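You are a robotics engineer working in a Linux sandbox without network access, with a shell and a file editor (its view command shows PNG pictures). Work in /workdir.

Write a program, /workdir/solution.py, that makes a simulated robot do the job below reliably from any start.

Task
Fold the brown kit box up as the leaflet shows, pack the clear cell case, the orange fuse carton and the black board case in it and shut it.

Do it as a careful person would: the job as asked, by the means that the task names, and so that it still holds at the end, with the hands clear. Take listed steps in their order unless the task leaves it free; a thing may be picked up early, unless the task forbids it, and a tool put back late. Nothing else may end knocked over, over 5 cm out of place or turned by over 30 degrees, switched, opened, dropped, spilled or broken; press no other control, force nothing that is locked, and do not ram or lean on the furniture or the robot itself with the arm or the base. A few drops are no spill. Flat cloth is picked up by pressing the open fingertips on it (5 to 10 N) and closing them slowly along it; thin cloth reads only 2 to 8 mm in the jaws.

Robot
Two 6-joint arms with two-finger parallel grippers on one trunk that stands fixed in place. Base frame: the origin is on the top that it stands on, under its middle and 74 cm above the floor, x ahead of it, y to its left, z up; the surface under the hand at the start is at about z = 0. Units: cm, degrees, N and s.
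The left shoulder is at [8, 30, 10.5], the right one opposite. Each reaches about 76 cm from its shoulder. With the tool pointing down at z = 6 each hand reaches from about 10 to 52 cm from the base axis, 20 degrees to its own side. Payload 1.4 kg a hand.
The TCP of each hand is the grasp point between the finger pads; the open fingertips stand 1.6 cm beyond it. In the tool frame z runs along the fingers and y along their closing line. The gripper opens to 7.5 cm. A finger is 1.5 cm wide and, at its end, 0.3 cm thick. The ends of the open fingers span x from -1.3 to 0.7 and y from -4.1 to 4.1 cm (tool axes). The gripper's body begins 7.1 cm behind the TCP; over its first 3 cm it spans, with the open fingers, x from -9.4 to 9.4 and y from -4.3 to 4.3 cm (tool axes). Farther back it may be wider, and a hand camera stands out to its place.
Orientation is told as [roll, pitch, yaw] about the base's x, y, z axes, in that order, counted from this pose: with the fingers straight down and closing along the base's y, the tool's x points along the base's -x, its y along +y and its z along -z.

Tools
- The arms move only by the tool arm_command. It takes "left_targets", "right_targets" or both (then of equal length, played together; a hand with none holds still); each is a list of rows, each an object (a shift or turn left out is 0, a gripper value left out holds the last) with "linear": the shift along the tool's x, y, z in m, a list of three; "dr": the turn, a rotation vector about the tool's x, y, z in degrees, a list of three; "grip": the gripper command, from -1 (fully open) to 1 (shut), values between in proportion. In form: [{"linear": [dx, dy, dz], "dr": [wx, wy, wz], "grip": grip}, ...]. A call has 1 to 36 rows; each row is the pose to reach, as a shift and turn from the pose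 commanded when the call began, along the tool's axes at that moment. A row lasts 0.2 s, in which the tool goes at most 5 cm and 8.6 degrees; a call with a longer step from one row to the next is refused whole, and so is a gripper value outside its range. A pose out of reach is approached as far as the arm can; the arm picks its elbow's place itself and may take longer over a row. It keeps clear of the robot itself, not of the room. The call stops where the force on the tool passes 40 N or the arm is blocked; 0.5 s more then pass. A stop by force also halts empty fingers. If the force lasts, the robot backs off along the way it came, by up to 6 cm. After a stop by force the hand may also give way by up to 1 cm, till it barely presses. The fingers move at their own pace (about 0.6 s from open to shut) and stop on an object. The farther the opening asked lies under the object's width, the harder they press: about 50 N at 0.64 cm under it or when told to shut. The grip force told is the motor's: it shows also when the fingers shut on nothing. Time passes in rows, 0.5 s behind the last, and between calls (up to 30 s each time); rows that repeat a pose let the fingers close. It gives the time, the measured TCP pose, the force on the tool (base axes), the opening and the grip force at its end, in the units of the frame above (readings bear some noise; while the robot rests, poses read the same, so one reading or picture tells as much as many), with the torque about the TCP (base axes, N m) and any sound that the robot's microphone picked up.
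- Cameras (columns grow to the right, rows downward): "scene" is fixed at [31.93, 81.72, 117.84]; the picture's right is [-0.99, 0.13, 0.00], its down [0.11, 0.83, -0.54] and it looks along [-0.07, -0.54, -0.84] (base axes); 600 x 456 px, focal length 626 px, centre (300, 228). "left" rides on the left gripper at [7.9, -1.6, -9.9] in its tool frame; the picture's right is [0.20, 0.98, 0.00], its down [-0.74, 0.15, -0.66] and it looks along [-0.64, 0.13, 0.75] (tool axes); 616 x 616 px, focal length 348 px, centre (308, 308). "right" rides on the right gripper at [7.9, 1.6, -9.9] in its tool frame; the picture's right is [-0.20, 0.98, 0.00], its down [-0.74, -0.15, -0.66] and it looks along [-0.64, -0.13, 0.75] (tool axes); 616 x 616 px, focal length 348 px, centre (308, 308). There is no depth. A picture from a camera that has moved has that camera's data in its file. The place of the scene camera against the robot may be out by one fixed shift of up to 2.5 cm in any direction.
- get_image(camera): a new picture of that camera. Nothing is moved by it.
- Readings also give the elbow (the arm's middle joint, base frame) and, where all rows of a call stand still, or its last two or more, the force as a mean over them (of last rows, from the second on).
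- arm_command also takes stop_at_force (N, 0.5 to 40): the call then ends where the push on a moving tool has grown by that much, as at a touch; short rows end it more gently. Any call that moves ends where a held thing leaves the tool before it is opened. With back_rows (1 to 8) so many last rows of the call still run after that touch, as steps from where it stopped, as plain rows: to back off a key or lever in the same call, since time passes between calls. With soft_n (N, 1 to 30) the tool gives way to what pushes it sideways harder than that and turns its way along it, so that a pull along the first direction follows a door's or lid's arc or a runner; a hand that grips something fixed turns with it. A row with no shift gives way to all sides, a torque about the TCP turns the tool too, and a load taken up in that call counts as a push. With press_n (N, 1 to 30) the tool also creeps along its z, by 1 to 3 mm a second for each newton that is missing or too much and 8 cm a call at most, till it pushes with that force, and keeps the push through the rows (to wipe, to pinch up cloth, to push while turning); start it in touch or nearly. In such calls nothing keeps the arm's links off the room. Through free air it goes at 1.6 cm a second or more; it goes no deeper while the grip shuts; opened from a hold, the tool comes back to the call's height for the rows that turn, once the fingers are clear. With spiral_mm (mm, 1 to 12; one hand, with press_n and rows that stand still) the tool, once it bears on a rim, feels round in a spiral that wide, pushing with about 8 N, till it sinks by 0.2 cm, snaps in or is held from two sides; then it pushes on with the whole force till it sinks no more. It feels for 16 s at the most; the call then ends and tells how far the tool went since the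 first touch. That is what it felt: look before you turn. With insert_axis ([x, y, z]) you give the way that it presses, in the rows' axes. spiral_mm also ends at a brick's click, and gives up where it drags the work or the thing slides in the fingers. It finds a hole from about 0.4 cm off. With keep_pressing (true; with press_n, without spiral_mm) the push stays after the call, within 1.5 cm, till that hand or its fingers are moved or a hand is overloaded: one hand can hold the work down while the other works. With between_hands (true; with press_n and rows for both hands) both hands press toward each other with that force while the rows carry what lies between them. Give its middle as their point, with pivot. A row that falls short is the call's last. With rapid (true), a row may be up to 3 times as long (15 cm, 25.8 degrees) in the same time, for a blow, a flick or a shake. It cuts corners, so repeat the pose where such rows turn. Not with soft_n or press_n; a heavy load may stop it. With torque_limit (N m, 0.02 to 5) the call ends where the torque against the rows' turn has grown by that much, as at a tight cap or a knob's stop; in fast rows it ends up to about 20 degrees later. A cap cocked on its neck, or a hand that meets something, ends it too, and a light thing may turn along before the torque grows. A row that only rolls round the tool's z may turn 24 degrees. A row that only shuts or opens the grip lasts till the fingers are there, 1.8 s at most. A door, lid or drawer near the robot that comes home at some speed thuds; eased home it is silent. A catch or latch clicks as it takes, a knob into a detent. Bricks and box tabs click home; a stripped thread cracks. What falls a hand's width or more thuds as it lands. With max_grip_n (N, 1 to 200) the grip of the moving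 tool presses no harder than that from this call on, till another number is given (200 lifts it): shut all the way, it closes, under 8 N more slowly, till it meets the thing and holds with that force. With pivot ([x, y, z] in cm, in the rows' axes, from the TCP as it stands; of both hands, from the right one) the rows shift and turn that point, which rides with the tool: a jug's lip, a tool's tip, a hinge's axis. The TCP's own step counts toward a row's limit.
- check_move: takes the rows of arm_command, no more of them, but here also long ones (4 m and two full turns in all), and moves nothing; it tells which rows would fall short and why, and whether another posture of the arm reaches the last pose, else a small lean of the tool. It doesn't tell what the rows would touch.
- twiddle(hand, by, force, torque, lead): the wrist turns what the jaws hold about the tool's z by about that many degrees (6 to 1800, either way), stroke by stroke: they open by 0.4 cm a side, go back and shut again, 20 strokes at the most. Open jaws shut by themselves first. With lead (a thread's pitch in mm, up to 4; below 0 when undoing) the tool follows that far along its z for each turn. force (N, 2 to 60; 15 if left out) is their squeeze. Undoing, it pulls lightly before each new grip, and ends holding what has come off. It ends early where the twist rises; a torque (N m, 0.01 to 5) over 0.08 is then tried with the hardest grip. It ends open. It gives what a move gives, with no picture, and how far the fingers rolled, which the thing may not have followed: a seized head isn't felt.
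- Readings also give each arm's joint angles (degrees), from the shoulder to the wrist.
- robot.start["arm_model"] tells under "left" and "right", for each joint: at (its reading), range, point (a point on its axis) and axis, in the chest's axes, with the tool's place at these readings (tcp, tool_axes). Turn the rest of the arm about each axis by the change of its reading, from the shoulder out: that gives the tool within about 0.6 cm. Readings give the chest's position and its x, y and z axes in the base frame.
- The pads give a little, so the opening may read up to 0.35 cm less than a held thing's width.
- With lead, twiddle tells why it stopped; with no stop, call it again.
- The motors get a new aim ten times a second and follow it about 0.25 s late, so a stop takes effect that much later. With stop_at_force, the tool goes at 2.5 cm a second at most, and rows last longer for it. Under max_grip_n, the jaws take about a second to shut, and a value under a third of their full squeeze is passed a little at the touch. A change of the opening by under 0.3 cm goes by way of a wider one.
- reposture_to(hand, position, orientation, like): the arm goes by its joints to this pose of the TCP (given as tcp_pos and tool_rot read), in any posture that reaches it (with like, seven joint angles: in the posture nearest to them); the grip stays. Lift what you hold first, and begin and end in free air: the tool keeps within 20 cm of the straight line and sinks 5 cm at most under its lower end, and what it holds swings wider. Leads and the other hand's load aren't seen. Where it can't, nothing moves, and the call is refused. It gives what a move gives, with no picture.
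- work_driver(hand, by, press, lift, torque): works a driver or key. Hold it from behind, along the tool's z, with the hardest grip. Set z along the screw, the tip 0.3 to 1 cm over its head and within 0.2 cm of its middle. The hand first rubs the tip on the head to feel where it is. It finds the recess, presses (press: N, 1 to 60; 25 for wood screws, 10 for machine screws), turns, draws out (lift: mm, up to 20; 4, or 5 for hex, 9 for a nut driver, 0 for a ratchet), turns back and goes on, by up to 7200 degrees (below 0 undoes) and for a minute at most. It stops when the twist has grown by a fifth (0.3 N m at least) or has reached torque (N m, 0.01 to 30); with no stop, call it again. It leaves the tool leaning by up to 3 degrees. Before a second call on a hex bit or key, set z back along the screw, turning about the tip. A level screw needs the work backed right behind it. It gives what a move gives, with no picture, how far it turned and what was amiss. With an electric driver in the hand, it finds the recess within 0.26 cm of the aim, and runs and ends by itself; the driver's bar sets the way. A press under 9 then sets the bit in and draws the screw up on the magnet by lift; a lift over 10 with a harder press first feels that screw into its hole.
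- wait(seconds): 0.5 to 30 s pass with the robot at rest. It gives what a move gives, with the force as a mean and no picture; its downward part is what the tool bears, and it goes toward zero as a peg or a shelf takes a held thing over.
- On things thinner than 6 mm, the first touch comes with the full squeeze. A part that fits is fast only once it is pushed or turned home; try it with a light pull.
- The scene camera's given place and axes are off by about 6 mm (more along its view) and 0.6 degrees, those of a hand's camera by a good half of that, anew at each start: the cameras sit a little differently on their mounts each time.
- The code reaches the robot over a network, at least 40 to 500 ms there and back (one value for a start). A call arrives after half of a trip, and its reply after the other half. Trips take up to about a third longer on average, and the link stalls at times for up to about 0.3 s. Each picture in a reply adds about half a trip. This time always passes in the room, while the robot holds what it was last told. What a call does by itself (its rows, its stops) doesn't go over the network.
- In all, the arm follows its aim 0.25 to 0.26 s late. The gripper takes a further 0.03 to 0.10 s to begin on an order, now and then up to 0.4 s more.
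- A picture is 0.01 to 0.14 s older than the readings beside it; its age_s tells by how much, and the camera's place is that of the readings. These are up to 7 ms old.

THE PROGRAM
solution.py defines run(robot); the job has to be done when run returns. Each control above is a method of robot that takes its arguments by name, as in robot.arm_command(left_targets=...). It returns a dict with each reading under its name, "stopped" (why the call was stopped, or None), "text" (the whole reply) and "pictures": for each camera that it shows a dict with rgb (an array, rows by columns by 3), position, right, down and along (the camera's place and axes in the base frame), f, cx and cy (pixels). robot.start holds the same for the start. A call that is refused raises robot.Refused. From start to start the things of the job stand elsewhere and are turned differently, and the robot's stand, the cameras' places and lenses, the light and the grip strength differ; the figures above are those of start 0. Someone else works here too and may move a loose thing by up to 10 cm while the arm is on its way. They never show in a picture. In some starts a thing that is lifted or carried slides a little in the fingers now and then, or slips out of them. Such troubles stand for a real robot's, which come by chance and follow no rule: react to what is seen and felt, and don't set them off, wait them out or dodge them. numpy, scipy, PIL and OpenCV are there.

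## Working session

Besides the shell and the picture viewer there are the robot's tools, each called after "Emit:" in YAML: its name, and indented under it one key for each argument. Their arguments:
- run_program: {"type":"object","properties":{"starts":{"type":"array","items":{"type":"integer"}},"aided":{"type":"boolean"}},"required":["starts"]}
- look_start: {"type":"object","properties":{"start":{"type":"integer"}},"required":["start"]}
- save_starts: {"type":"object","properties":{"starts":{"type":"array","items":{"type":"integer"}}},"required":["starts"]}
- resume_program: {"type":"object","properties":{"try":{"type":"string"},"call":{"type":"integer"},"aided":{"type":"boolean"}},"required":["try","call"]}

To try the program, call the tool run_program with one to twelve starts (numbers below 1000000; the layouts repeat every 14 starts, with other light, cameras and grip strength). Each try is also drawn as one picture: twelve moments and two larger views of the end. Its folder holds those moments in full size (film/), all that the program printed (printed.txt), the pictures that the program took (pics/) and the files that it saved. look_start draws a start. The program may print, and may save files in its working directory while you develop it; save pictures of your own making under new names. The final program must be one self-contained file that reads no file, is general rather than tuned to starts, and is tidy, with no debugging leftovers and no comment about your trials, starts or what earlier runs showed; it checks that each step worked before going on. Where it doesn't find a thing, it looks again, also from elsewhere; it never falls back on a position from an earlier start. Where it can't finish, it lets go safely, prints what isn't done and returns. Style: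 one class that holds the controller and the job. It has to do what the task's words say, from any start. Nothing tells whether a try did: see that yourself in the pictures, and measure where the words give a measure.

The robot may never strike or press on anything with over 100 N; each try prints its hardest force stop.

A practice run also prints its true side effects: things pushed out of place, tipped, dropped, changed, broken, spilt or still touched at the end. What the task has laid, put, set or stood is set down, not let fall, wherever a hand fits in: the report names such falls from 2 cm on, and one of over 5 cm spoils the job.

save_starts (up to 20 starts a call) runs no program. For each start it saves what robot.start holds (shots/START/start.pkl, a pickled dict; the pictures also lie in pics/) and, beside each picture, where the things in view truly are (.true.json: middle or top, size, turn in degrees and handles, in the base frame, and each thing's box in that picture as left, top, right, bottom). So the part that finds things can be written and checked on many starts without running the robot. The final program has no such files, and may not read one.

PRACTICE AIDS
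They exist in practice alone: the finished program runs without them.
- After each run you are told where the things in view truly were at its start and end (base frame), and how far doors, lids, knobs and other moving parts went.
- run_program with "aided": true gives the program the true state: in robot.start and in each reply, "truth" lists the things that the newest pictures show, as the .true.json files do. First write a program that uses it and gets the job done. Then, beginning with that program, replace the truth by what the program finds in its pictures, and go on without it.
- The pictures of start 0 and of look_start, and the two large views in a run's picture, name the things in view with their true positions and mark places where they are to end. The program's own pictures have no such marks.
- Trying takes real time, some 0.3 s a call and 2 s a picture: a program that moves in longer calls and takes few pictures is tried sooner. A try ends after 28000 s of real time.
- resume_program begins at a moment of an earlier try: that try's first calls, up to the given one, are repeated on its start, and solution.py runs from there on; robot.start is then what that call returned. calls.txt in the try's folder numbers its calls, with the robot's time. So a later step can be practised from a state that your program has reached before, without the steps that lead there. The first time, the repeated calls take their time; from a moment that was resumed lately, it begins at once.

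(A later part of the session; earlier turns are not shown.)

```bash
cd /workdir; for k in 3 6 9 2 7; do echo == $k; awk '/STEP 20/,0' runs/077_start$k/log.txt | grep -E 'PLAN|press|SAW|END|!|LET' | cut -c1-200 | sed -E 's/ r \[.*w0\.[01] \|/ |/; s/ l \[ ?[5-8]\..*w0\.[01] \|/ |/' | head -32; done
```

```text
== 3
#1048 t1968 PLAN shut [  20.8   13.5 -160. ] 1.6 left [16.8 -4.5 13.7] [ 0.   0.3 -1. ] -1 hold[-2.5  6.   2.6][-0.  -0.6 -0.8] hold[ 7.2 -4.6  1.9][-0.4 -0.4 -0.8]
#1077 t2030   press l [-3.3 -5.1  5.4] e[ 1.5 -0.6  0.3] F[-3.  1.  4.] w3.7 | back=91 lid=76 flap=129 box[  22.2   13.8 -162. ]
#1078 t2032   press l [-4.5 -5.3  4.3] e[ 0.9 -0.8 -0.2] F[-2. -1.  8.] w4.4 | lid=93 flap=88
#1091 t2064 SAW back 49/30±1.7 lid 54/68±1.7 flap 74/108±2.2 | back=30 lid=68 flap=108 LBE=87 box[  20.   12. -177.]
#1102 t2086 PLAN shut [  21.5   13.9 -159.6] 1.7 left [ 6.4 -4.5 17.4] [-0.2  0.3 -1. ] -1 hold[-2.5  6.   2.6][-0.  -0.6 -0.8] hold[ 7.2 -4.6  1.9][-0.4 -0.4 -0.8]
#1134 t2148   press l [-2.4 -5.2  5.9] e[ 2.4 -0.7  0.8] F[-2.  1.  5.] w4.0 | back=84 lid=69 flap=144 LW=94
#1135 t2150     ! ['stopped in row 7 (left hand): the force on the tool passed its limit at 46 N (the readings are from after the stop); the commanded pose is now the mea'] [-1.3, -2.4, 7.7] [0.2, 1.3
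#1135 t2150 LET GO Trouble('stopped in row 7 (left hand): the force on the tool passed its limit at 46 N (the readings are from after the stop); the commanded pose is now the measured one')
#1136 t2152     ! ['stopped in row 2 (left hand): the held thing left the tool; the commanded pose is now the measured one'] [1.3, -2.5, 3.0] [0.4, 0.7, 0.2]
#1150 t2179 SAW back 52/52±1.2 lid 51/50±1.4 flap 86/84±1.4 | RBE=89 back=52 lid=50 flap=84 box[  27.    16.4 -166. ]
#1161 t2200 PLAN shut [  21.2   13.9 -159.8] 1.7 left [ 7.  -4.5 16.3] [ 0.2  0.3 -1. ] -1 hold[-2.5  6.   2.6][-0.  -0.6 -0.8] hold[ 7.3 -4.6  2. ][-0.3 -0.5 -0.8]
#1188 t2255     ! ['stopped in row 1 (left hand): the held thing left the tool; the commanded pose is now the measured one'] [4.6, -0.3, 2.0] [-0.5, 0.8, 0.6]
#1191 t2259     ! ['stopped in row 1 (left hand): the held thing left the tool; the commanded pose is now the measured one'] [0.9, -0.2, 1.4] [-0.7, 0.5, 0.4]
#1193 t2262   press l [-2.5 -5.4  6. ] e[ 2.3 -0.9  0.8] F[-3.  2.  8.] w3.8 | back=86 lid=70 flap=142
#1196 t2270     ! ['stopped in row 5 (left hand): the held thing left the tool; the commanded pose is now the measured one'] [1.1, -0.3, 2.4] [0.9, 0.5, 0.1]
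#1212 t2305 SAW back 35/51±3.7 lid -9/54±5.0 flap 70/87±6.2 | back=51 lid=54 flap=87 LBE=88 box[ 28.8  16.  -99. ]
#1217 t2325 LET GO Trouble('the box is not where it was')
#1263 t2429 PLAN shut [21.4  5.5 30.3] -0.2 left [17.3  4.5 13.1] [ 0.2 -0.3 -0.9] 1 hold[-2.5 -6.   2.5][ 0.3  0.5 -0.8] hold[6.8 4.5 2.1][-0.3  0.5 -0.8]
#1300 t2500     ! ['stopped in row 1 (left hand): the held thing left the tool; the commanded pose is now the measured one'] [0.7, -0.3, 0.5] [-0.5, -1.1, -0.2]
#1302 t2503   press l [-3.6  4.9  5.8] e[1.2 0.4 0.7] F[3. 1. 6.] w3.7 | back=40 lid=79 flap=92 box[13.8  0.7 35. ]
#1303 t2505   press l [-2.6  5.   4.2] e[ 2.8  0.5 -0.2] F[ 4. -4. 15.] w4.7 | back=-0 lid=103
#1309 t2525     ! ["right hand out of reach, approached as far as the arm can: row 14 (row 14: the arm can't take that pose from this posture; short by 0.7 cm and 2.0 deg"] [2.6, 3.0, -1.9] [0.1, -0.9
#1310 t2526     ! ['stopped in row 3 (left hand): the held thing left the tool; the commanded pose is now the measured one'] [0.6, 0.3, 2.9] [-0.5, -0.9, -0.9]
#1321 t2544 SAW back 62/22±3.6 lid 60/59±3.7 flap 73/87±6.0 | back=22 lid=59 flap=87 box[13.6  0.3 33. ]
#1326 t2557 LET GO Trouble('the box is not where it was')
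#1349 t2594 LET GO Trouble('the box is nowhere to be seen')
#1353 t2599 LET GO Trouble('it did not succeed in 6 tries')
#1357 t2604 END cpu164 pics235 back=16 RW=103 lid=51 flap=84 box[13.8  1.2 38. ]
== 6
#965 t1917 PLAN shut [ 16.   -0.4 -15.5] 0.9 left [17.3  4.5 13.1] [ 0.2 -0.5 -0.8] 1 hold[-2.5 -6.   2.5][ 0.   0.6 -0.8] hold[7.3 4.6 2. ][-0.3  0.5 -0.8]
#995 t1983   press l [-4.2  4.6  5.7] e[0.5 0.1 0.6] F[-1.  3.  8.] w3.6 | back=86 lid=89 flap=30
#996 t1985   press l [-4.8  4.7  5. ] e[0.6 0.2 0.6] F[-3.  3. 13.] w4.4 | back=88 flap=2
#1009 t2012 SAW back 56/52±1.2 lid 51/54±1.5 flap 75/20±6.2 | LBE=88 back=52 lid=54 flap=20
#1009 t2012 PLAN shut [ 16.1  -0.1 -13.9] 0.9 left [ 7.6  4.5 15.7] [ 0.3 -0.5 -0.8] 1 hold[-2.5 -6.   2.5][ 0.   0.6 -0.8] hold[7.3 4.6 2. ][-0.3  0.5 -0.8]
#1037 t2086     ! ['stopped in row 3 (left hand): the held thing left the tool; the commanded pose is now the measured one'] [-1.9, 1.6, -1.5] [-0.3, -0.8, -0.3]
#1039 t2088   press l [-4.1  4.6  5.5] e[0.7 0.1 0.4] F[-1.  1.  4.] w3.6 | 
#1040 t2090   press l [-4.3  4.6  5.6] e[1.1 0.1 1.1] F[-4.  3. 15.] w4.3 | RW=172 lid=98 LW=159
#1053 t2114 SAW back 53/53±1.4 lid 59/59±1.4 flap 75/35±6.1 | LBE=90 back=53 RBE=91 RW=104 lid=59 flap=35 LW=103 box[ 15.8   0.  -11. ]
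#1053 t2114 PLAN shut [ 15.5   0.1 -12. ] 0.7 left [ 7.6  4.5 15.7] [ 0.3 -0.5 -0.8] 1 hold[-2.5 -6.   2.5][ 0.   0.6 -0.8] hold[7.3 4.6 2. ][-0.3  0.5 -0.8]
#1084 t2195   press l [-2.6  4.3  6.8] e[ 2.2 -0.2  1.7] F[0. 5. 5.] w3.5 | box[12.4  1.7 27. ]
#1098 t2220 SAW back 56/53±2.5 lid 57/59±2.7 flap 71/-5±3.8 | LBE=89 lid=59 box[11.9  2.3 27. ]
#1098 t2220 LET GO Trouble('no hand can move the box')
#1103 t2252 LET GO Trouble('no hand can move the box')
#1108 t2282 LET GO Trouble('no hand can move the box')
#1113 t2313 LET GO Trouble('it did not succeed in 6 tries')
#1117 t2320 END cpu186 pics187 
== 9
#861 t1640 PLAN shut [19.4  4.  14.2] 0.6 right [17.3 -4.5 13.1] [ 0.2  0.5 -0.8] -1 hold[-2.5  6.   2.6][ 0.3 -0.5 -0.8] hold[ 7.2 -4.6  1.9][-0.4 -0.4 -0.8]
#893 t1718   press | flap=30 box[17.3  3.9  6. ]
#894 t1720   press r [-4.2 -4.5  5. ] e[1.2 0.  0.5] F[-3. -3. 10.] w4.4 | lid=86 flap=27 box[16.2  3.4  2. ]
#906 t1743 SAW back 51/52±1.3 lid 52/51±1.2 flap 76/40±6.0 | back=52 lid=51 flap=40 box[22.  3. 28.]
#933 t1806 PLAN shut [ 20.8 -13.9 159.5] 0.9 right [ 6.4  4.5 17.4] [-0.2 -0.3 -1. ] 1 hold[-2.5 -6.   2.5][ 0.   0.6 -0.8] hold[7.3 4.6 2. ][-0.3  0.5 -0.8]
#967 t1866   press | back=88 lid=85 flap=48
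#968 t1868   press r [-5.4  4.6  5.2] e[-0.   0.1  0.7] F[-3.  1. 16.] w4.4 | lid=88 flap=11
#983 t1901 SAW back 63/74±2.8 lid 60/54±3.4 flap 74/41±4.9 | LBE=88 back=74 lid=54 flap=41 box[  13.6   -9.1 -171. ]
#986 t1914 LET GO Trouble('the box is not where it was')
#995 t1954 LET GO Trouble('the box is not where it was')
#1031 t2034 PLAN shut [ 20.9 -14.2 174.5] 0.6 left [ 7.  -4.5 16.3] [ 0.2  0.5 -0.9] -1 hold[-2.5  6.   2.6][ 0.3 -0.5 -0.8] hold[ 7.3 -4.6  2. ][-0.3 -0.5 -0.8]
#1061 t2091   press l [-5.1 -4.9  5.4] e[-0.3 -0.4  0.2] F[-7.  3.  5.] w3.6 | lid=86 flap=45
#1062 t2093   press l [-5.2 -5.1  5.2] e[ 0.1 -0.6  0.7] F[-2. -2. 11.] w4.5 | lid=91 flap=9
#1075 t2124 SAW back 54/52±0.9 lid 52/54±1.1 flap 75/25±6.2 | back=52 lid=54 flap=25
#1095 t2172 PLAN shut [20.2 -2.7 -7.2] 0.9 right [ 6.4  4.5 17.4] [-0.2  0.5 -0.9] -1 hold[-2.5 -6.   2.5][ 0.6 -0.  -0.8] hold[7.3 4.4 2. ][-0.3 -0.5 -0.8]
#1125 t2238   press | back=91 flap=12 RBE=91 box[17.9 -2.  -4. ]
#1126 t2240   press r [-4.4  4.1  4.9] e[ 1.  -0.4  0.4] F[-1. -6. 13.] w4.4 | box[16.  -1.3 -2. ]
#1138 t2262 SAW back 53/52±1.2 lid 51/54±1.2 flap 75/27±6.2 | back=52 lid=54 flap=27 RBE=89 box[19.6 -2.5  4. ]
#1138 t2262 LET GO Trouble('it did not succeed in 6 tries')
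#1143 t2271 END cpu187 pics186 
== 2
#1007 t1934 PLAN shut [  20.9   13.5 -160. ] 0.4 left [16.8 -4.5 13.7] [ 0.   0.3 -1. ] -1 hold[-2.5  6.   2.6][-0.  -0.6 -0.8] hold[ 7.2 -4.5  2. ][-0.3 -0.2 -0.9]
#1037 t1994   press l [-3.4 -5.   5.6] e[ 1.3 -0.5  0.4] F[-1.  1.  4.] w3.6 | back=91 flap=128
#1038 t1996   press l [-4.4 -5.1  4.3] e[ 1.  -0.6 -0.2] F[-2.  2. 11.] w4.3 | lid=93 flap=88
#1052 t2027 SAW back 55/53±1.6 lid 54/55±1.6 flap 75/82±4.3 | back=53 lid=55 flap=82
#1052 t2027 PLAN shut [  21.2   13.9 -161. ] 0.4 left [ 6.4 -4.5 17.4] [-0.2  0.3 -1. ] -1 hold[-2.5  6.   2.6][-0.  -0.6 -0.8] hold[ 6.9 -4.6  2. ][-0.4 -0.4 -0.8]
#1078 t2086     ! ['stopped in row 2 (left hand): the held thing left the tool; the commanded pose is now the measured one'] [3.1, 0.8, 1.7] [-0.6, 0.0, -0.2]
#1084 t2094   press l [-2.3 -5.   6.3] e[ 2.5 -0.5  1.1] F[-5.  1. 11.] w3.6 | LBE=95 back=82 RBE=93 RW=97 flap=147
#1087 t2103     ! ['stopped in row 5 (left hand): the held thing left the tool; the commanded pose is now the measured one'] [2.5, -0.5, 0.1] [0.9, -0.9, -0.4]
#1099 t2125 SAW back 52/47±2.1 lid 45/50±2.0 flap 75/89±6.2 | LBE=90 back=47 LW=94 lid=50 RBE=88 flap=89 box[  27.3   15.1 -170. ]
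#1111 t2166 PLAN shut [  22.8   12.7 -175.6] 1.0 right [ 8.4  4.5 15.8] [ 0.3 -0.5 -0.8] 1 hold[-2.5 -6.   2.5][ 0.   0.6 -0.8] hold[7.1 4.5 2. ][-0.3  0.  -1. ]
#1141 t2225     ! ['stopped in row 2 (right hand): the held thing left the tool; the commanded pose is now the measured one'] [-0.5, 0.9, 0.4] [-0.5, -1.2, -0.7]
#1142 t2226     ! ['stopped in row 2 (right hand): the held thing left the tool; the commanded pose is now the measured one'] [-1.0, -1.2, 0.3] [3.8, 4.1, 1.8]
#1144 t2228   press | back=88 LW=92 lid=73 flap=138
#1145 t2230   press r [-4.1  5.5  4.3] e[ 1.3  1.  -0.2] F[-2. -3. 12.] w4.4 | back=91 lid=93 RBE=90 flap=96
#1159 t2257 SAW back 95/45±0.6 lid 73/50±0.7 flap 75/89±6.1 | LBE=88 back=45 lid=50 RS=90 RBE=88 RW=92 flap=89 box[  24.7   11.7 -180. ]
#1159 t2257 PLAN shut [  20.9   12.7 -177.9] 0.9 right [ 7.6  4.5 15.7] [ 0.3 -0.5 -0.8] 1 hold[-2.5 -6.   2.5][ 0.   0.6 -0.8] hold[7.2 4.5 2. ][-0.3  0.2 -0.9]
#1165 t2276 LET GO Trouble('the box is not where it was')
#1177 t2293 PLAN shut [  23.8   11.2 -183.3] 1.0 right [ 7.6  4.5 15.7] [ 0.3 -0.5 -0.8] 1 hold[-2.5 -6.   2.5][ 0.   0.6 -0.8] hold[7.1 4.5 2. ][-0.3  0.  -1. ]
#1207 t2360   press | back=88 LW=90 lid=73 flap=137
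#1208 t2362   press r [-4.2  5.7  4.3] e[ 1.2  1.2 -0.2] F[-1. -1. 10.] w4.3 | inner=98 back=91 lid=93 flap=96
#1221 t2385 SAW back 77/41±0.6 lid 88/44±0.6 flap 76/89±6.1 | back=41 lid=44 flap=89 box[ 23.8  12.3 176. ]
#1221 t2385 PLAN shut [  21.    12.7 -184.6] 0.7 right [ 7.6  4.5 15.7] [ 0.3 -0.5 -0.8] 1 hold[-2.5 -6.   2.5][ 0.3  0.5 -0.8] hold[7.2 4.5 2. ][-0.3  0.2 -0.9]
#1226 t2411 LET GO Trouble('the box is not where it was')
#1232 t2421 LET GO Trouble('it did not succeed in 6 tries')
#1236 t2427 END cpu169 pics196 back=53 lid=53
== 7
#824 t1746 PLAN shut [22.2  9.  30.3] 0.7 right [17.3 -4.5 13.1] [ 0.2  0.5 -0.8] 1 hold[-2.5  6.   2.6][ 0.2 -0.  -1. ] hold[ 7.2 -4.5  2. ][-0.3 -0.2 -0.9]
#848 t1802     ! ['stopped in row 2 (right hand): the held thing left the tool; the commanded pose is now the measured one'] [0.4, 0.3, -0.5] [-0.7, -0.4, -0.2]
#850 t1805     ! ['stopped in row 2 (right hand): the held thing left the tool; the commanded pose is now the measured one'] [0.1, 0.7, 0.1] [-3.6, -3.5, 0.7]
#855 t1812   press | back=43 lid=37 flap=99 RW=103 box[ 16.   12.6 -20. ]
#856 t1815   press r [-6.2 -6.4  1.9] e[-0.8 -1.9 -2.6] F[-7.  0. -0.] w4.4 | flap=101 box[ 15.9  12.7 -21. ]
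#874 t1855 SAW back 38/33±2.3 lid 17/23±3.0 flap 70/67±2.4 | back=33 lid=23 flap=67 box[ 13.3  14.6 -34. ]
#903 t1918 PLAN shut [  21.    13.9 -159.1] 1.2 left [16.8 -4.5 13.7] [ 0.   0.3 -1. ] -1 hold[-2.5  6.   2.6][-0.  -0.6 -0.8] hold[ 7.2 -4.6  1.9][-0.4 -0.4 -0.8]
#933 t1986   press l [-3.2 -5.   5.4] e[ 1.6 -0.5  0.2] F[-2. -1.  5.] w3.7 | back=91 flap=130
#934 t1988   press l [-4.5 -5.2  4.3] e[ 0.9 -0.7 -0.2] F[-1.  1.  9.] w4.4 | lid=93 flap=88
#948 t2023 SAW back 42/31±1.5 lid 57/52±1.5 flap 74/75±6.0 | back=31 lid=52 flap=75 RBE=88
#948 t2023 PLAN shut [  21.1   13.9 -159.4] 1.2 left [ 7.3 -4.5 16.3] [ 0.2  0.3 -1. ] -1 hold[-2.5  6.   2.6][-0.  -0.6 -0.8] hold[ 7.2 -4.6  1.9][-0.4 -0.4 -0.8]
#977 t2092   press l [-2.2 -5.2  5.9] e[ 2.6 -0.7  0.8] F[ 0. -0.  5.] w3.8 | back=83 lid=72 flap=144 RW=102
#978 t2095     ! ['stopped in row 7 (left hand): the force on the tool passed its limit at 40 N (the readings are from after the stop); the commanded pose is now the mea'] [-0.7, 0.9, 8.2] [0.3, 0.5, 
#978 t2095 LET GO Trouble('stopped in row 7 (left hand): the force on the tool passed its limit at 40 N (the readings are from after the stop); the commanded pose is now the measured one')
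#993 t2127 SAW back 53/52±1.2 lid 54/55±1.3 flap 89/88±1.5 | LW=93 back=52 lid=55 flap=88 box[  22.8   14.3 -164. ]
#993 t2127 PLAN shut [  22.1   14.4 -164.1] 1.2 left [ 6.4 -4.5 17.4] [-0.2  0.3 -1. ] -1 hold[-2.5  6.   2.6][-0.  -0.6 -0.8] hold[ 7.3 -4.6  2. ][-0.3 -0.5 -0.8]
#1023 t2193   press l [-2.2 -5.1  6.1] e[ 2.6 -0.6  0.9] F[ 1. -0.  9.] w3.8 | back=81 lid=68
#1026 t2203     ! ['stopped in row 5 (left hand): the held thing left the tool; the commanded pose is now the measured one'] [2.9, -1.7, 3.8] [-0.1, -0.5, -0.1]
#1039 t2232 SAW back 53/43±1.0 lid 39/48±1.0 flap 75/89±6.2 | back=43 lid=48 flap=89 RBE=87 box[  28.4   14.9 -177. ]
#1051 t2262 PLAN shut [  21.2   14.1 -159.5] 1.1 left [ 9.2 -4.5 16.4] [ 0.1  0.3 -1. ] -1 hold[-2.5  6.   2.6][-0.  -0.6 -0.8] hold[ 7.2 -4.6  1.9][-0.4 -0.4 -0.8]
#1082 t2326   press l [-4.1 -4.8  5.5] e[ 0.7 -0.3  0.3] F[ 2. -1.  3.] w5.0 | back=86 lid=80 flap=95
#1083 t2328   press l [-4.7 -5.2  4.4] e[ 0.7 -0.7 -0.1] F[-2.  2. 10.] w4.4 | lid=96 flap=89 box[  22.5   14.2 -161. ]
#1096 t2358 SAW back 52/52±1.2 lid 50/58±1.4 flap 80/89±2.1 | back=52 lid=58 box[  21.2   12.2 -172. ]
#1096 t2358 PLAN shut [  20.6   12.3 -171.5] 1.2 left [ 6.4 -4.5 17.4] [-0.2  0.3 -1. ] -1 hold[-2.5  6.   2.6][-0.  -0.6 -0.8] hold[ 7.3 -4.6  2. ][-0.3 -0.5 -0.8]
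#1121 t2418     ! ['stopped in row 2 (left hand): the held thing left the tool; the commanded pose is now the measured one'] [1.6, 1.3, 1.0] [-0.1, 0.3, 0.2]
#1127 t2429   press l [-1.5 -5.2  6.5] e[ 3.3 -0.7  1.4] F[-1.  0.  9.] w3.7 | back=76 flap=143 RW=99
#1131 t2439     ! ['stopped in row 1 (left hand): the held thing left the tool; the commanded pose is now the measured one'] [-0.4, -0.3, 0.7] [0.9, 0.6, 0.2]
#1144 t2469 SAW back 47/47±2.5 lid 53/53±3.1 flap 75/90±6.2 | back=47 lid=53 flap=90 box[ 26.9  12.2 177. ]
#1144 t2469 LET GO Trouble('it did not succeed in 6 tries')
#1150 t2482 END cpu108 pics169 
```

```bash
cd /workdir; for k in 1 5 10; do echo == $k; awk '/STEP 20/,0' runs/077_start$k/log.txt | awk '/cradle/,/SAW/' | grep -v see | cut -c1-200 | sed -E 's/^#[0-9]+ t[0-9]+ +//'; done; for k in 6 9; do echo == $k; awk '/STEP 20/,/SAW/' runs/077_start$k/log.txt | awk '/PLAN/,/SAW/' | grep -v see | cut -c1-200 | sed -E 's/^#[0-9]+ t[0-9]+ +//'; done; for k in 0 1 2 3 5 6 7 9 10 12; do echo $k $(awk '/STEP 15/,/STEP 16/' runs/077_start$k/log.txt | grep SAW | tail -1 | cut -c1-80); done
```

```text
== 1
cradle l [-3.8 -4.8  8.6] e[-0.2 -0.3 -0.3] F[ 4. -2. -2.] w3.6 | lid=66 flap=70 box[  22.2   13.5 -161. ]
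shut_lid l [-2.7 -4.8  8.4] e[ 0.7 -0.3 -0.2] F[-1.  2.  1.] w3.4 r [ 6.8 -4.6  1.9] e[-0.3  0.  -0.1] F[ 5.  0. -0.] w0.0 | lid=71 flap=99 back=84
shut_lid l [-3.  -4.8  7.9] e[ 0.5 -0.3 -0.1] F[ 1. -1.  0.] w2.8 r [ 6.9 -4.6  1.9] e[-0.3  0.  -0.1] F[ 5.  2. -0.] w0.0 | LBE=89 lid=73 flap=107
shut_lid l [-3.3 -4.8  6.9] e[ 0.6 -0.3 -0.1] F[-2.  1.  4.] w2.8 r [ 6.8 -4.6  1.9] e[-0.3  0.  -0.1] F[5. 1. 0.] w0.0 | lid=78
shut_lid l [-3.5 -4.8  6.1] e[ 0.6 -0.3 -0.2] F[-2.  0.  4.] w2.8 r [ 6.8 -4.6  1.9] e[-0.3  0.  -0.1] F[5. 2. 0.] w0.0 | lid=81
shut_lid l [-3.8 -4.8  5.1] e[ 0.6 -0.3 -0.3] F[-2. -2.  2.] w2.8 r [ 6.8 -4.6  1.9] e[-0.4  0.  -0.1] F[5. 1. 0.] w0.0 | lid=87 flap=104 back=86
press l [-4.  -4.9  5. ] e[ 0.8 -0.4 -0.2] F[-2. -1.  1.] w3.6 r [ 7.1 -4.7  1.8] e[-0.  -0.1 -0.1] F[ 1.  2. -0.] w0.1 | flap=92
press l [-4.4 -4.9  4.4] e[ 0.9 -0.4 -0.1] F[-1.  1. 10.] w4.4 | lid=96 flap=84 box[  22.6   13.9 -163. ]
shut_lid r [ 8.3 -4.4  4.8] e[ 0.1  0.2 -0.3] F[-1.  0. -3.] w0.1 | 
SAW back 90/87±1.4 lid 89/96±1.4 flap 88/84±6.2 | 
== 5
cradle l [-3.7 -4.7  8.6] e[-0.1 -0.2 -0.4] F[ 2.  0. -1.] w3.6 | back=88 lid=65 flap=79 box[  21.4   14.3 -162. ]
shut_lid l [-2.7 -4.8  8.2] e[ 0.8 -0.3 -0.3] F[-3.  0.  2.] w3.4 r [ 6.4 -4.5  2. ] e[-0.5  0.1 -0.1] F[5. 2. 1.] w0.0 | back=84 lid=69 flap=110
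shut_lid l [-2.6 -4.9  7.7] e[ 0.9 -0.4 -0.3] F[ 1. -0. -0.] w2.8 r [ 6.4 -4.5  2. ] e[-0.5  0.1 -0.1] F[6. 1. 1.] w0.0 | lid=71 flap=124
shut_lid l [-2.8 -4.9  7.1] e[ 1.1 -0.4  0. ] F[-2.  1.  4.] w2.8 r [ 6.4 -4.5  2. ] e[-0.6  0.1 -0.1] F[5. 2. 0.] w0.0 | lid=74
shut_lid l [-3.1 -4.9  6.2] e[ 1.  -0.4  0. ] F[-1.  0.  3.] w2.8 r [ 6.4 -4.5  2. ] e[-0.6  0.1 -0. ] F[4. 2. 1.] w0.0 | lid=79
shut_lid l [-3.4 -4.9  5.5] e[ 1.  -0.4  0.1] F[-3.  3.  4.] w2.8 r [ 6.4 -4.5  2. ] e[-0.6  0.1 -0. ] F[4. 1. 1.] w0.0 | lid=83
press l [-4.3 -4.7  4.9] e[ 0.5 -0.2 -0.2] F[-4.  2.  1.] w3.6 r [ 6.7 -4.7  1.9] e[-0.3 -0.1 -0.1] F[0. 0. 1.] w0.0 | back=86 lid=86 flap=94
press l [-4.8 -4.8  4.3] e[ 0.6 -0.3 -0.1] F[-2. -0.  9.] w4.4 | inner=98 back=90 lid=94 flap=86 box[  21.8   14.5 -164. ]
shut_lid r [ 7.8 -4.3  4.6] e[-0.2  0.2 -0.6] F[ 0.  4. -5.] w0.0 | 
SAW back 87/87±0.8 lid 91/93±0.9 flap 88/86±6.2 | back=87
== 10
cradle r [-3.8 -5.1  8.6] e[-0.1 -0.6 -0.3] F[0. 3. 3.] w3.6 | back=86 lid=66 flap=76
shut_lid r [-2.9 -5.2  8.2] e[ 0.6 -0.7 -0.3] F[-3.  3.  6.] w3.3 l [ 6.3 -4.6  1.9] e[-0.7 -0.  -0.2] F[ 6. -1. -2.] w0.0 | back=84 lid=69 flap=108
shut_lid r [-2.8 -5.2  7.7] e[ 0.7 -0.7 -0.4] F[-1. -1.  5.] w2.6 l [ 6.3 -4.6  1.9] e[-0.7 -0.  -0.2] F[ 8. -1. -1.] w0.0 | lid=72 flap=126 box[ 19.7  -3.5 -16. ]
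shut_lid r [-2.5 -5.2  7.1] e[ 1.4 -0.7  0. ] F[-3. -1.  2.] w2.8 l [ 6.3 -4.6  1.8] e[-0.7 -0.  -0.2] F[ 7. -1. -2.] w0.0 | LBE=89 flap=134
shut_lid r [-2.8 -5.1  6.2] e[ 1.3 -0.6  0. ] F[ 0. -2.  3.] w2.8 l [ 6.3 -4.6  1.9] e[-0.7 -0.  -0.2] F[10. -2. -1.] w0.0 | lid=77
shut_lid r [-3.  -5.1  5.7] e[ 1.3 -0.6  0.3] F[-2. -0.  5.] w2.9 l [ 6.3 -4.6  1.8] e[-0.8 -0.  -0.2] F[ 6. -1. -1.] w0.0 | lid=80
press r [-4.4 -5.   4.7] e[ 0.3 -0.5 -0.4] F[-0.  4.  3.] w3.7 l [ 6.7 -4.6  1.8] e[-0.4 -0.  -0.2] F[ 4. -2. -1.] w0.0 | back=91 flap=113 box[ 19.4  -3.5 -17. ]
press r [-4.9 -5.3  4.3] e[ 0.5 -0.8 -0.2] F[-0.  0. 12.] w4.4 | lid=94 flap=86 box[ 19.   -3.5 -19. ]
shut_lid l [ 7.6 -4.6  5. ] e[-0.4 -0.  -0.2] F[-1. -1. -3.] w0.0 | 
SAW back 100/87±1.2 lid 76/92±1.0 flap 76/87±6.1 | back=87
== 6
PLAN shut [ 16.   -0.4 -15.5] 0.9 left [17.3  4.5 13.1] [ 0.2 -0.5 -0.8] 1 hold[-2.5 -6.   2.5][ 0.   0.6 -0.8] hold[7.3 4.6 2. ][-0.3  0.5 -0.8]
take r [-2.5 -6.   3.6] e[-0.  -0.   0.1] F[-1. -1.  2.] w0.0 | 
take r [-3.  -6.5  1.9] e[-0.5 -0.5 -0.6] F[-4. -1. 15.] w0.0 | 
take l [17.5  4.5 12.9] e[ 0.3 -0.  -0.1] F[ 4. -1.  1.] w6.8 | 
behind l [17.   4.5  8.1] e[ 0.2 -0.   0. ] F[-2.  2. -0.] w6.8 | back=41
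draw l [-3.   4.7 10.1] e[ 0.1  0.2 -0.6] F[ 2. -2. -0.] w6.8 | back=91 RW=106 lid=42
shut_lid r [-5.9 -7.4  6.9] e[ 0.1 -0.2 -0.2] F[ 5. -3. -3.] w0.0 | LBE=90 RW=102
swing f2 l [-5.  5.  9.] e[ 0.3  0.5 -0.5] F[-5.  2. -3.] w6.8 | lid=62
shut_lid r [7.3 4.5 1.8] e[ 0.  -0.1 -0.3] F[ 6.  6. -1.] w0.0 | 
cradle l [-4.   4.8  8.6] e[-0.3  0.3 -0.3] F[ 0. -1.  2.] w3.6 | back=88 lid=68 flap=58 box[ 16.1   0.  -13. ]
shut_lid l [-3.3  4.5  8.7] e[ 0.2 -0.   0.1] F[-2. -1.  5.] w3.2 r [6.7 4.6 1.9] e[-0.6 -0.  -0.1] F[ 5.  3. -2.] w0.0 | back=84 RBE=89 lid=76 flap=66
shut_lid l [-3.6  4.5  8. ] e[-0.1 -0.  -0. ] F[ 0. -3.  6.] w3.4 r [6.7 4.6 1.9] e[-0.6 -0.  -0.1] F[ 5.  3. -1.] w0.0 | lid=79 flap=64
shut_lid l [-4.   4.5  7.2] e[-0.1 -0.   0.1] F[-2. -1.  6.] w2.8 r [6.7 4.6 1.9] e[-0.6 -0.  -0.1] F[ 6.  3. -1.] w0.0 | lid=82
shut_lid l [-4.   4.5  7.2] e[ 0.1 -0.   1. ] F[-4.  3. 10.] w2.8 r [6.7 4.6 1.9] e[-0.6 -0.  -0.1] F[ 6.  1. -2.] w0.0 | 
shut_lid l [-4.1  4.5  6.9] e[ 0.2 -0.   1.5] F[-6.  1. 12.] w2.8 r [6.7 4.6 1.9] e[-0.6 -0.1 -0.1] F[ 5.  1. -0.] w0.0 | flap=61
press l [-4.2  4.6  5.7] e[0.5 0.1 0.6] F[-1.  3.  8.] w3.6 r [7.1 4.6 1.7] e[-0.2 -0.  -0.3] F[ 1.  0. -1.] w0.0 | back=86 lid=89 flap=30
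press l [-4.8  4.7  5. ] e[0.6 0.2 0.6] F[-3.  3. 13.] w4.4 | back=88 flap=2
shut_lid r [8.2 4.6 5. ] e[-0.1 -0.  -0.2] F[-2.  0. -2.] w0.0 | 
SAW back 56/52±1.2 lid 51/54±1.5 flap 75/20±6.2 | LBE=88 back=52 lid=54 flap=20
== 9
PLAN shut [19.4  4.  14.2] 0.6 right [17.3 -4.5 13.1] [ 0.2  0.5 -0.8] -1 hold[-2.5  6.   2.6][ 0.3 -0.5 -0.8] hold[ 7.2 -4.6  1.9][-0.4 -0.4 -0.8]
take l [-2.4  6.   3.7] e[ 0.1 -0.   0.1] F[-1.  1.  4.] w0.1 | 
take l [-2.6  6.2  2.5] e[-0.1  0.2 -0.1] F[-2. -1. 15.] w0.0 | 
take r [17.3 -4.5 13.1] e[0.  0.  0.1] F[-6. -3. -2.] w6.8 | 
behind r [16.9 -4.6  7.9] e[ 0.1 -0.1 -0.2] F[10.  3.  2.] w6.8 | back=41
draw r [-3.1 -4.8  9.9] e[-0.  -0.3 -0.8] F[ 0. -1. -0.] w6.9 | back=91 lid=43
shut_lid l [-6.6  7.1  6.9] e[ 0.   0.1 -0.3] F[ 4. -0. -2.] w0.1 | flap=46
swing f2 r [-4.9 -5.   9.1] e[ 0.3 -0.5 -0.4] F[ 0. -1.  1.] w6.8 | lid=62
shut_lid l [ 7.1 -4.6  1.7] e[-0.1  0.1 -0.2] F[ 4. -1. -0.] w0.1 | 
cradle r [-4.  -4.9  8.5] e[-0.4 -0.4 -0.4] F[2. 1. 2.] w3.6 | back=88 lid=70 flap=48 box[19.  4. 13.]
shut_lid r [-3.7 -4.9  8.2] e[-0.2 -0.4 -0.3] F[-2.  2.  4.] w3.2 l [ 6.7 -4.5  1.8] e[-0.4  0.1 -0.1] F[ 8. -1. -1.] w0.0 | back=84 lid=74 flap=70 RBE=89
shut_lid r [-2.2 -4.9  8.1] e[ 1.3 -0.4  0.1] F[1. 3. 2.] w2.8 l [ 5.7 -4.8  2.2] e[-1.4 -0.2  0.2] F[ 5. -3. -0.] w0.1 | back=90 lid=72 flap=48 box[18.3  3.8 10. ]
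shut_lid r [-2.  -4.9  7.5] e[ 1.9 -0.4  0.5] F[3. 1. 2.] w2.8 l [ 5.7 -4.8  2.2] e[-1.5 -0.1  0.3] F[ 4. -3. -0.] w0.1 | lid=74
shut_lid r [-2.3 -5.   6.8] e[ 1.9 -0.5  0.5] F[3. 2. 2.] w2.8 l [ 5.6 -4.8  2.2] e[-1.5 -0.1  0.3] F[ 4. -3. -0.] w0.1 | lid=79
shut_lid r [-2.5 -5.   6.1] e[ 1.9 -0.5  0.7] F[2. 2. 5.] w2.8 l [ 5.6 -4.7  2.2] e[-1.6 -0.1  0.3] F[ 5. -2. -0.] w0.1 | lid=84 flap=42
press r [-3.4 -4.6  5.8] e[ 1.3 -0.1  0.6] F[ 2. -1.  5.] w3.5 l [ 6.4 -4.8  1.8] e[-0.7 -0.2 -0.1] F[-1. -1. -1.] w0.1 | flap=30 box[17.3  3.9  6. ]
press r [-4.2 -4.5  5. ] e[1.2 0.  0.5] F[-3. -3. 10.] w4.4 | lid=86 flap=27 box[16.2  3.4  2. ]
shut_lid l [ 7.9 -4.7  5. ] e[-0.3 -0.1 -0.1] F[-3.  0. -4.] w0.1 | 
SAW back 51/52±1.3 lid 52/51±1.2 flap 76/40±6.0 | back=52 lid=51 flap=40 box[22.  3. 28.]
0 #681 t1225 SAW flap 62/57±0.9 back 22/21±0.5 | flap=57 back=21 box[ 23. 17.7
1 #802 t1617 SAW flap 59/56±1.1 back 20/20±0.9 | back=20 box[ 23.5 16.8 -105. ]
2 #839 t1586 SAW flap 79/70±1.9 back 19/18±0.5 | flap=70 box[ 23.1 15.8 -105. ]
3 #783 t1484 SAW flap 101/58±3.9 back 24/20±0.7 | back=20 flap=58 box[ 23.2 17.
5 #742 t1385 SAW flap 60/57±1.4 back 18/18±0.5 | back=18 flap=57 box[ 22.7 17.7
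6 #761 t1509 SAW flap 57/56±1.4 back 16/17±0.4 | flap=56
7 #700 t1465 SAW flap 66/67±1.6 back 20/20±0.5 | box[ 23.2 17.4 -102. ]
9 #746 t1417 SAW flap 71/48±1.5 back 13/17±1.2 | flap=48 box[ 21.9 -16.2 104. ]
10 #615 t1253 SAW flap 65/69±1.0 back 21/20±0.7 | back=20 box[ 23.9 -17.8 106. ]
12 #679 t1204 SAW flap 78/60±1.3 back 22/20±1.0 | back=20 flap=60 box[ 22.7 17.2
```

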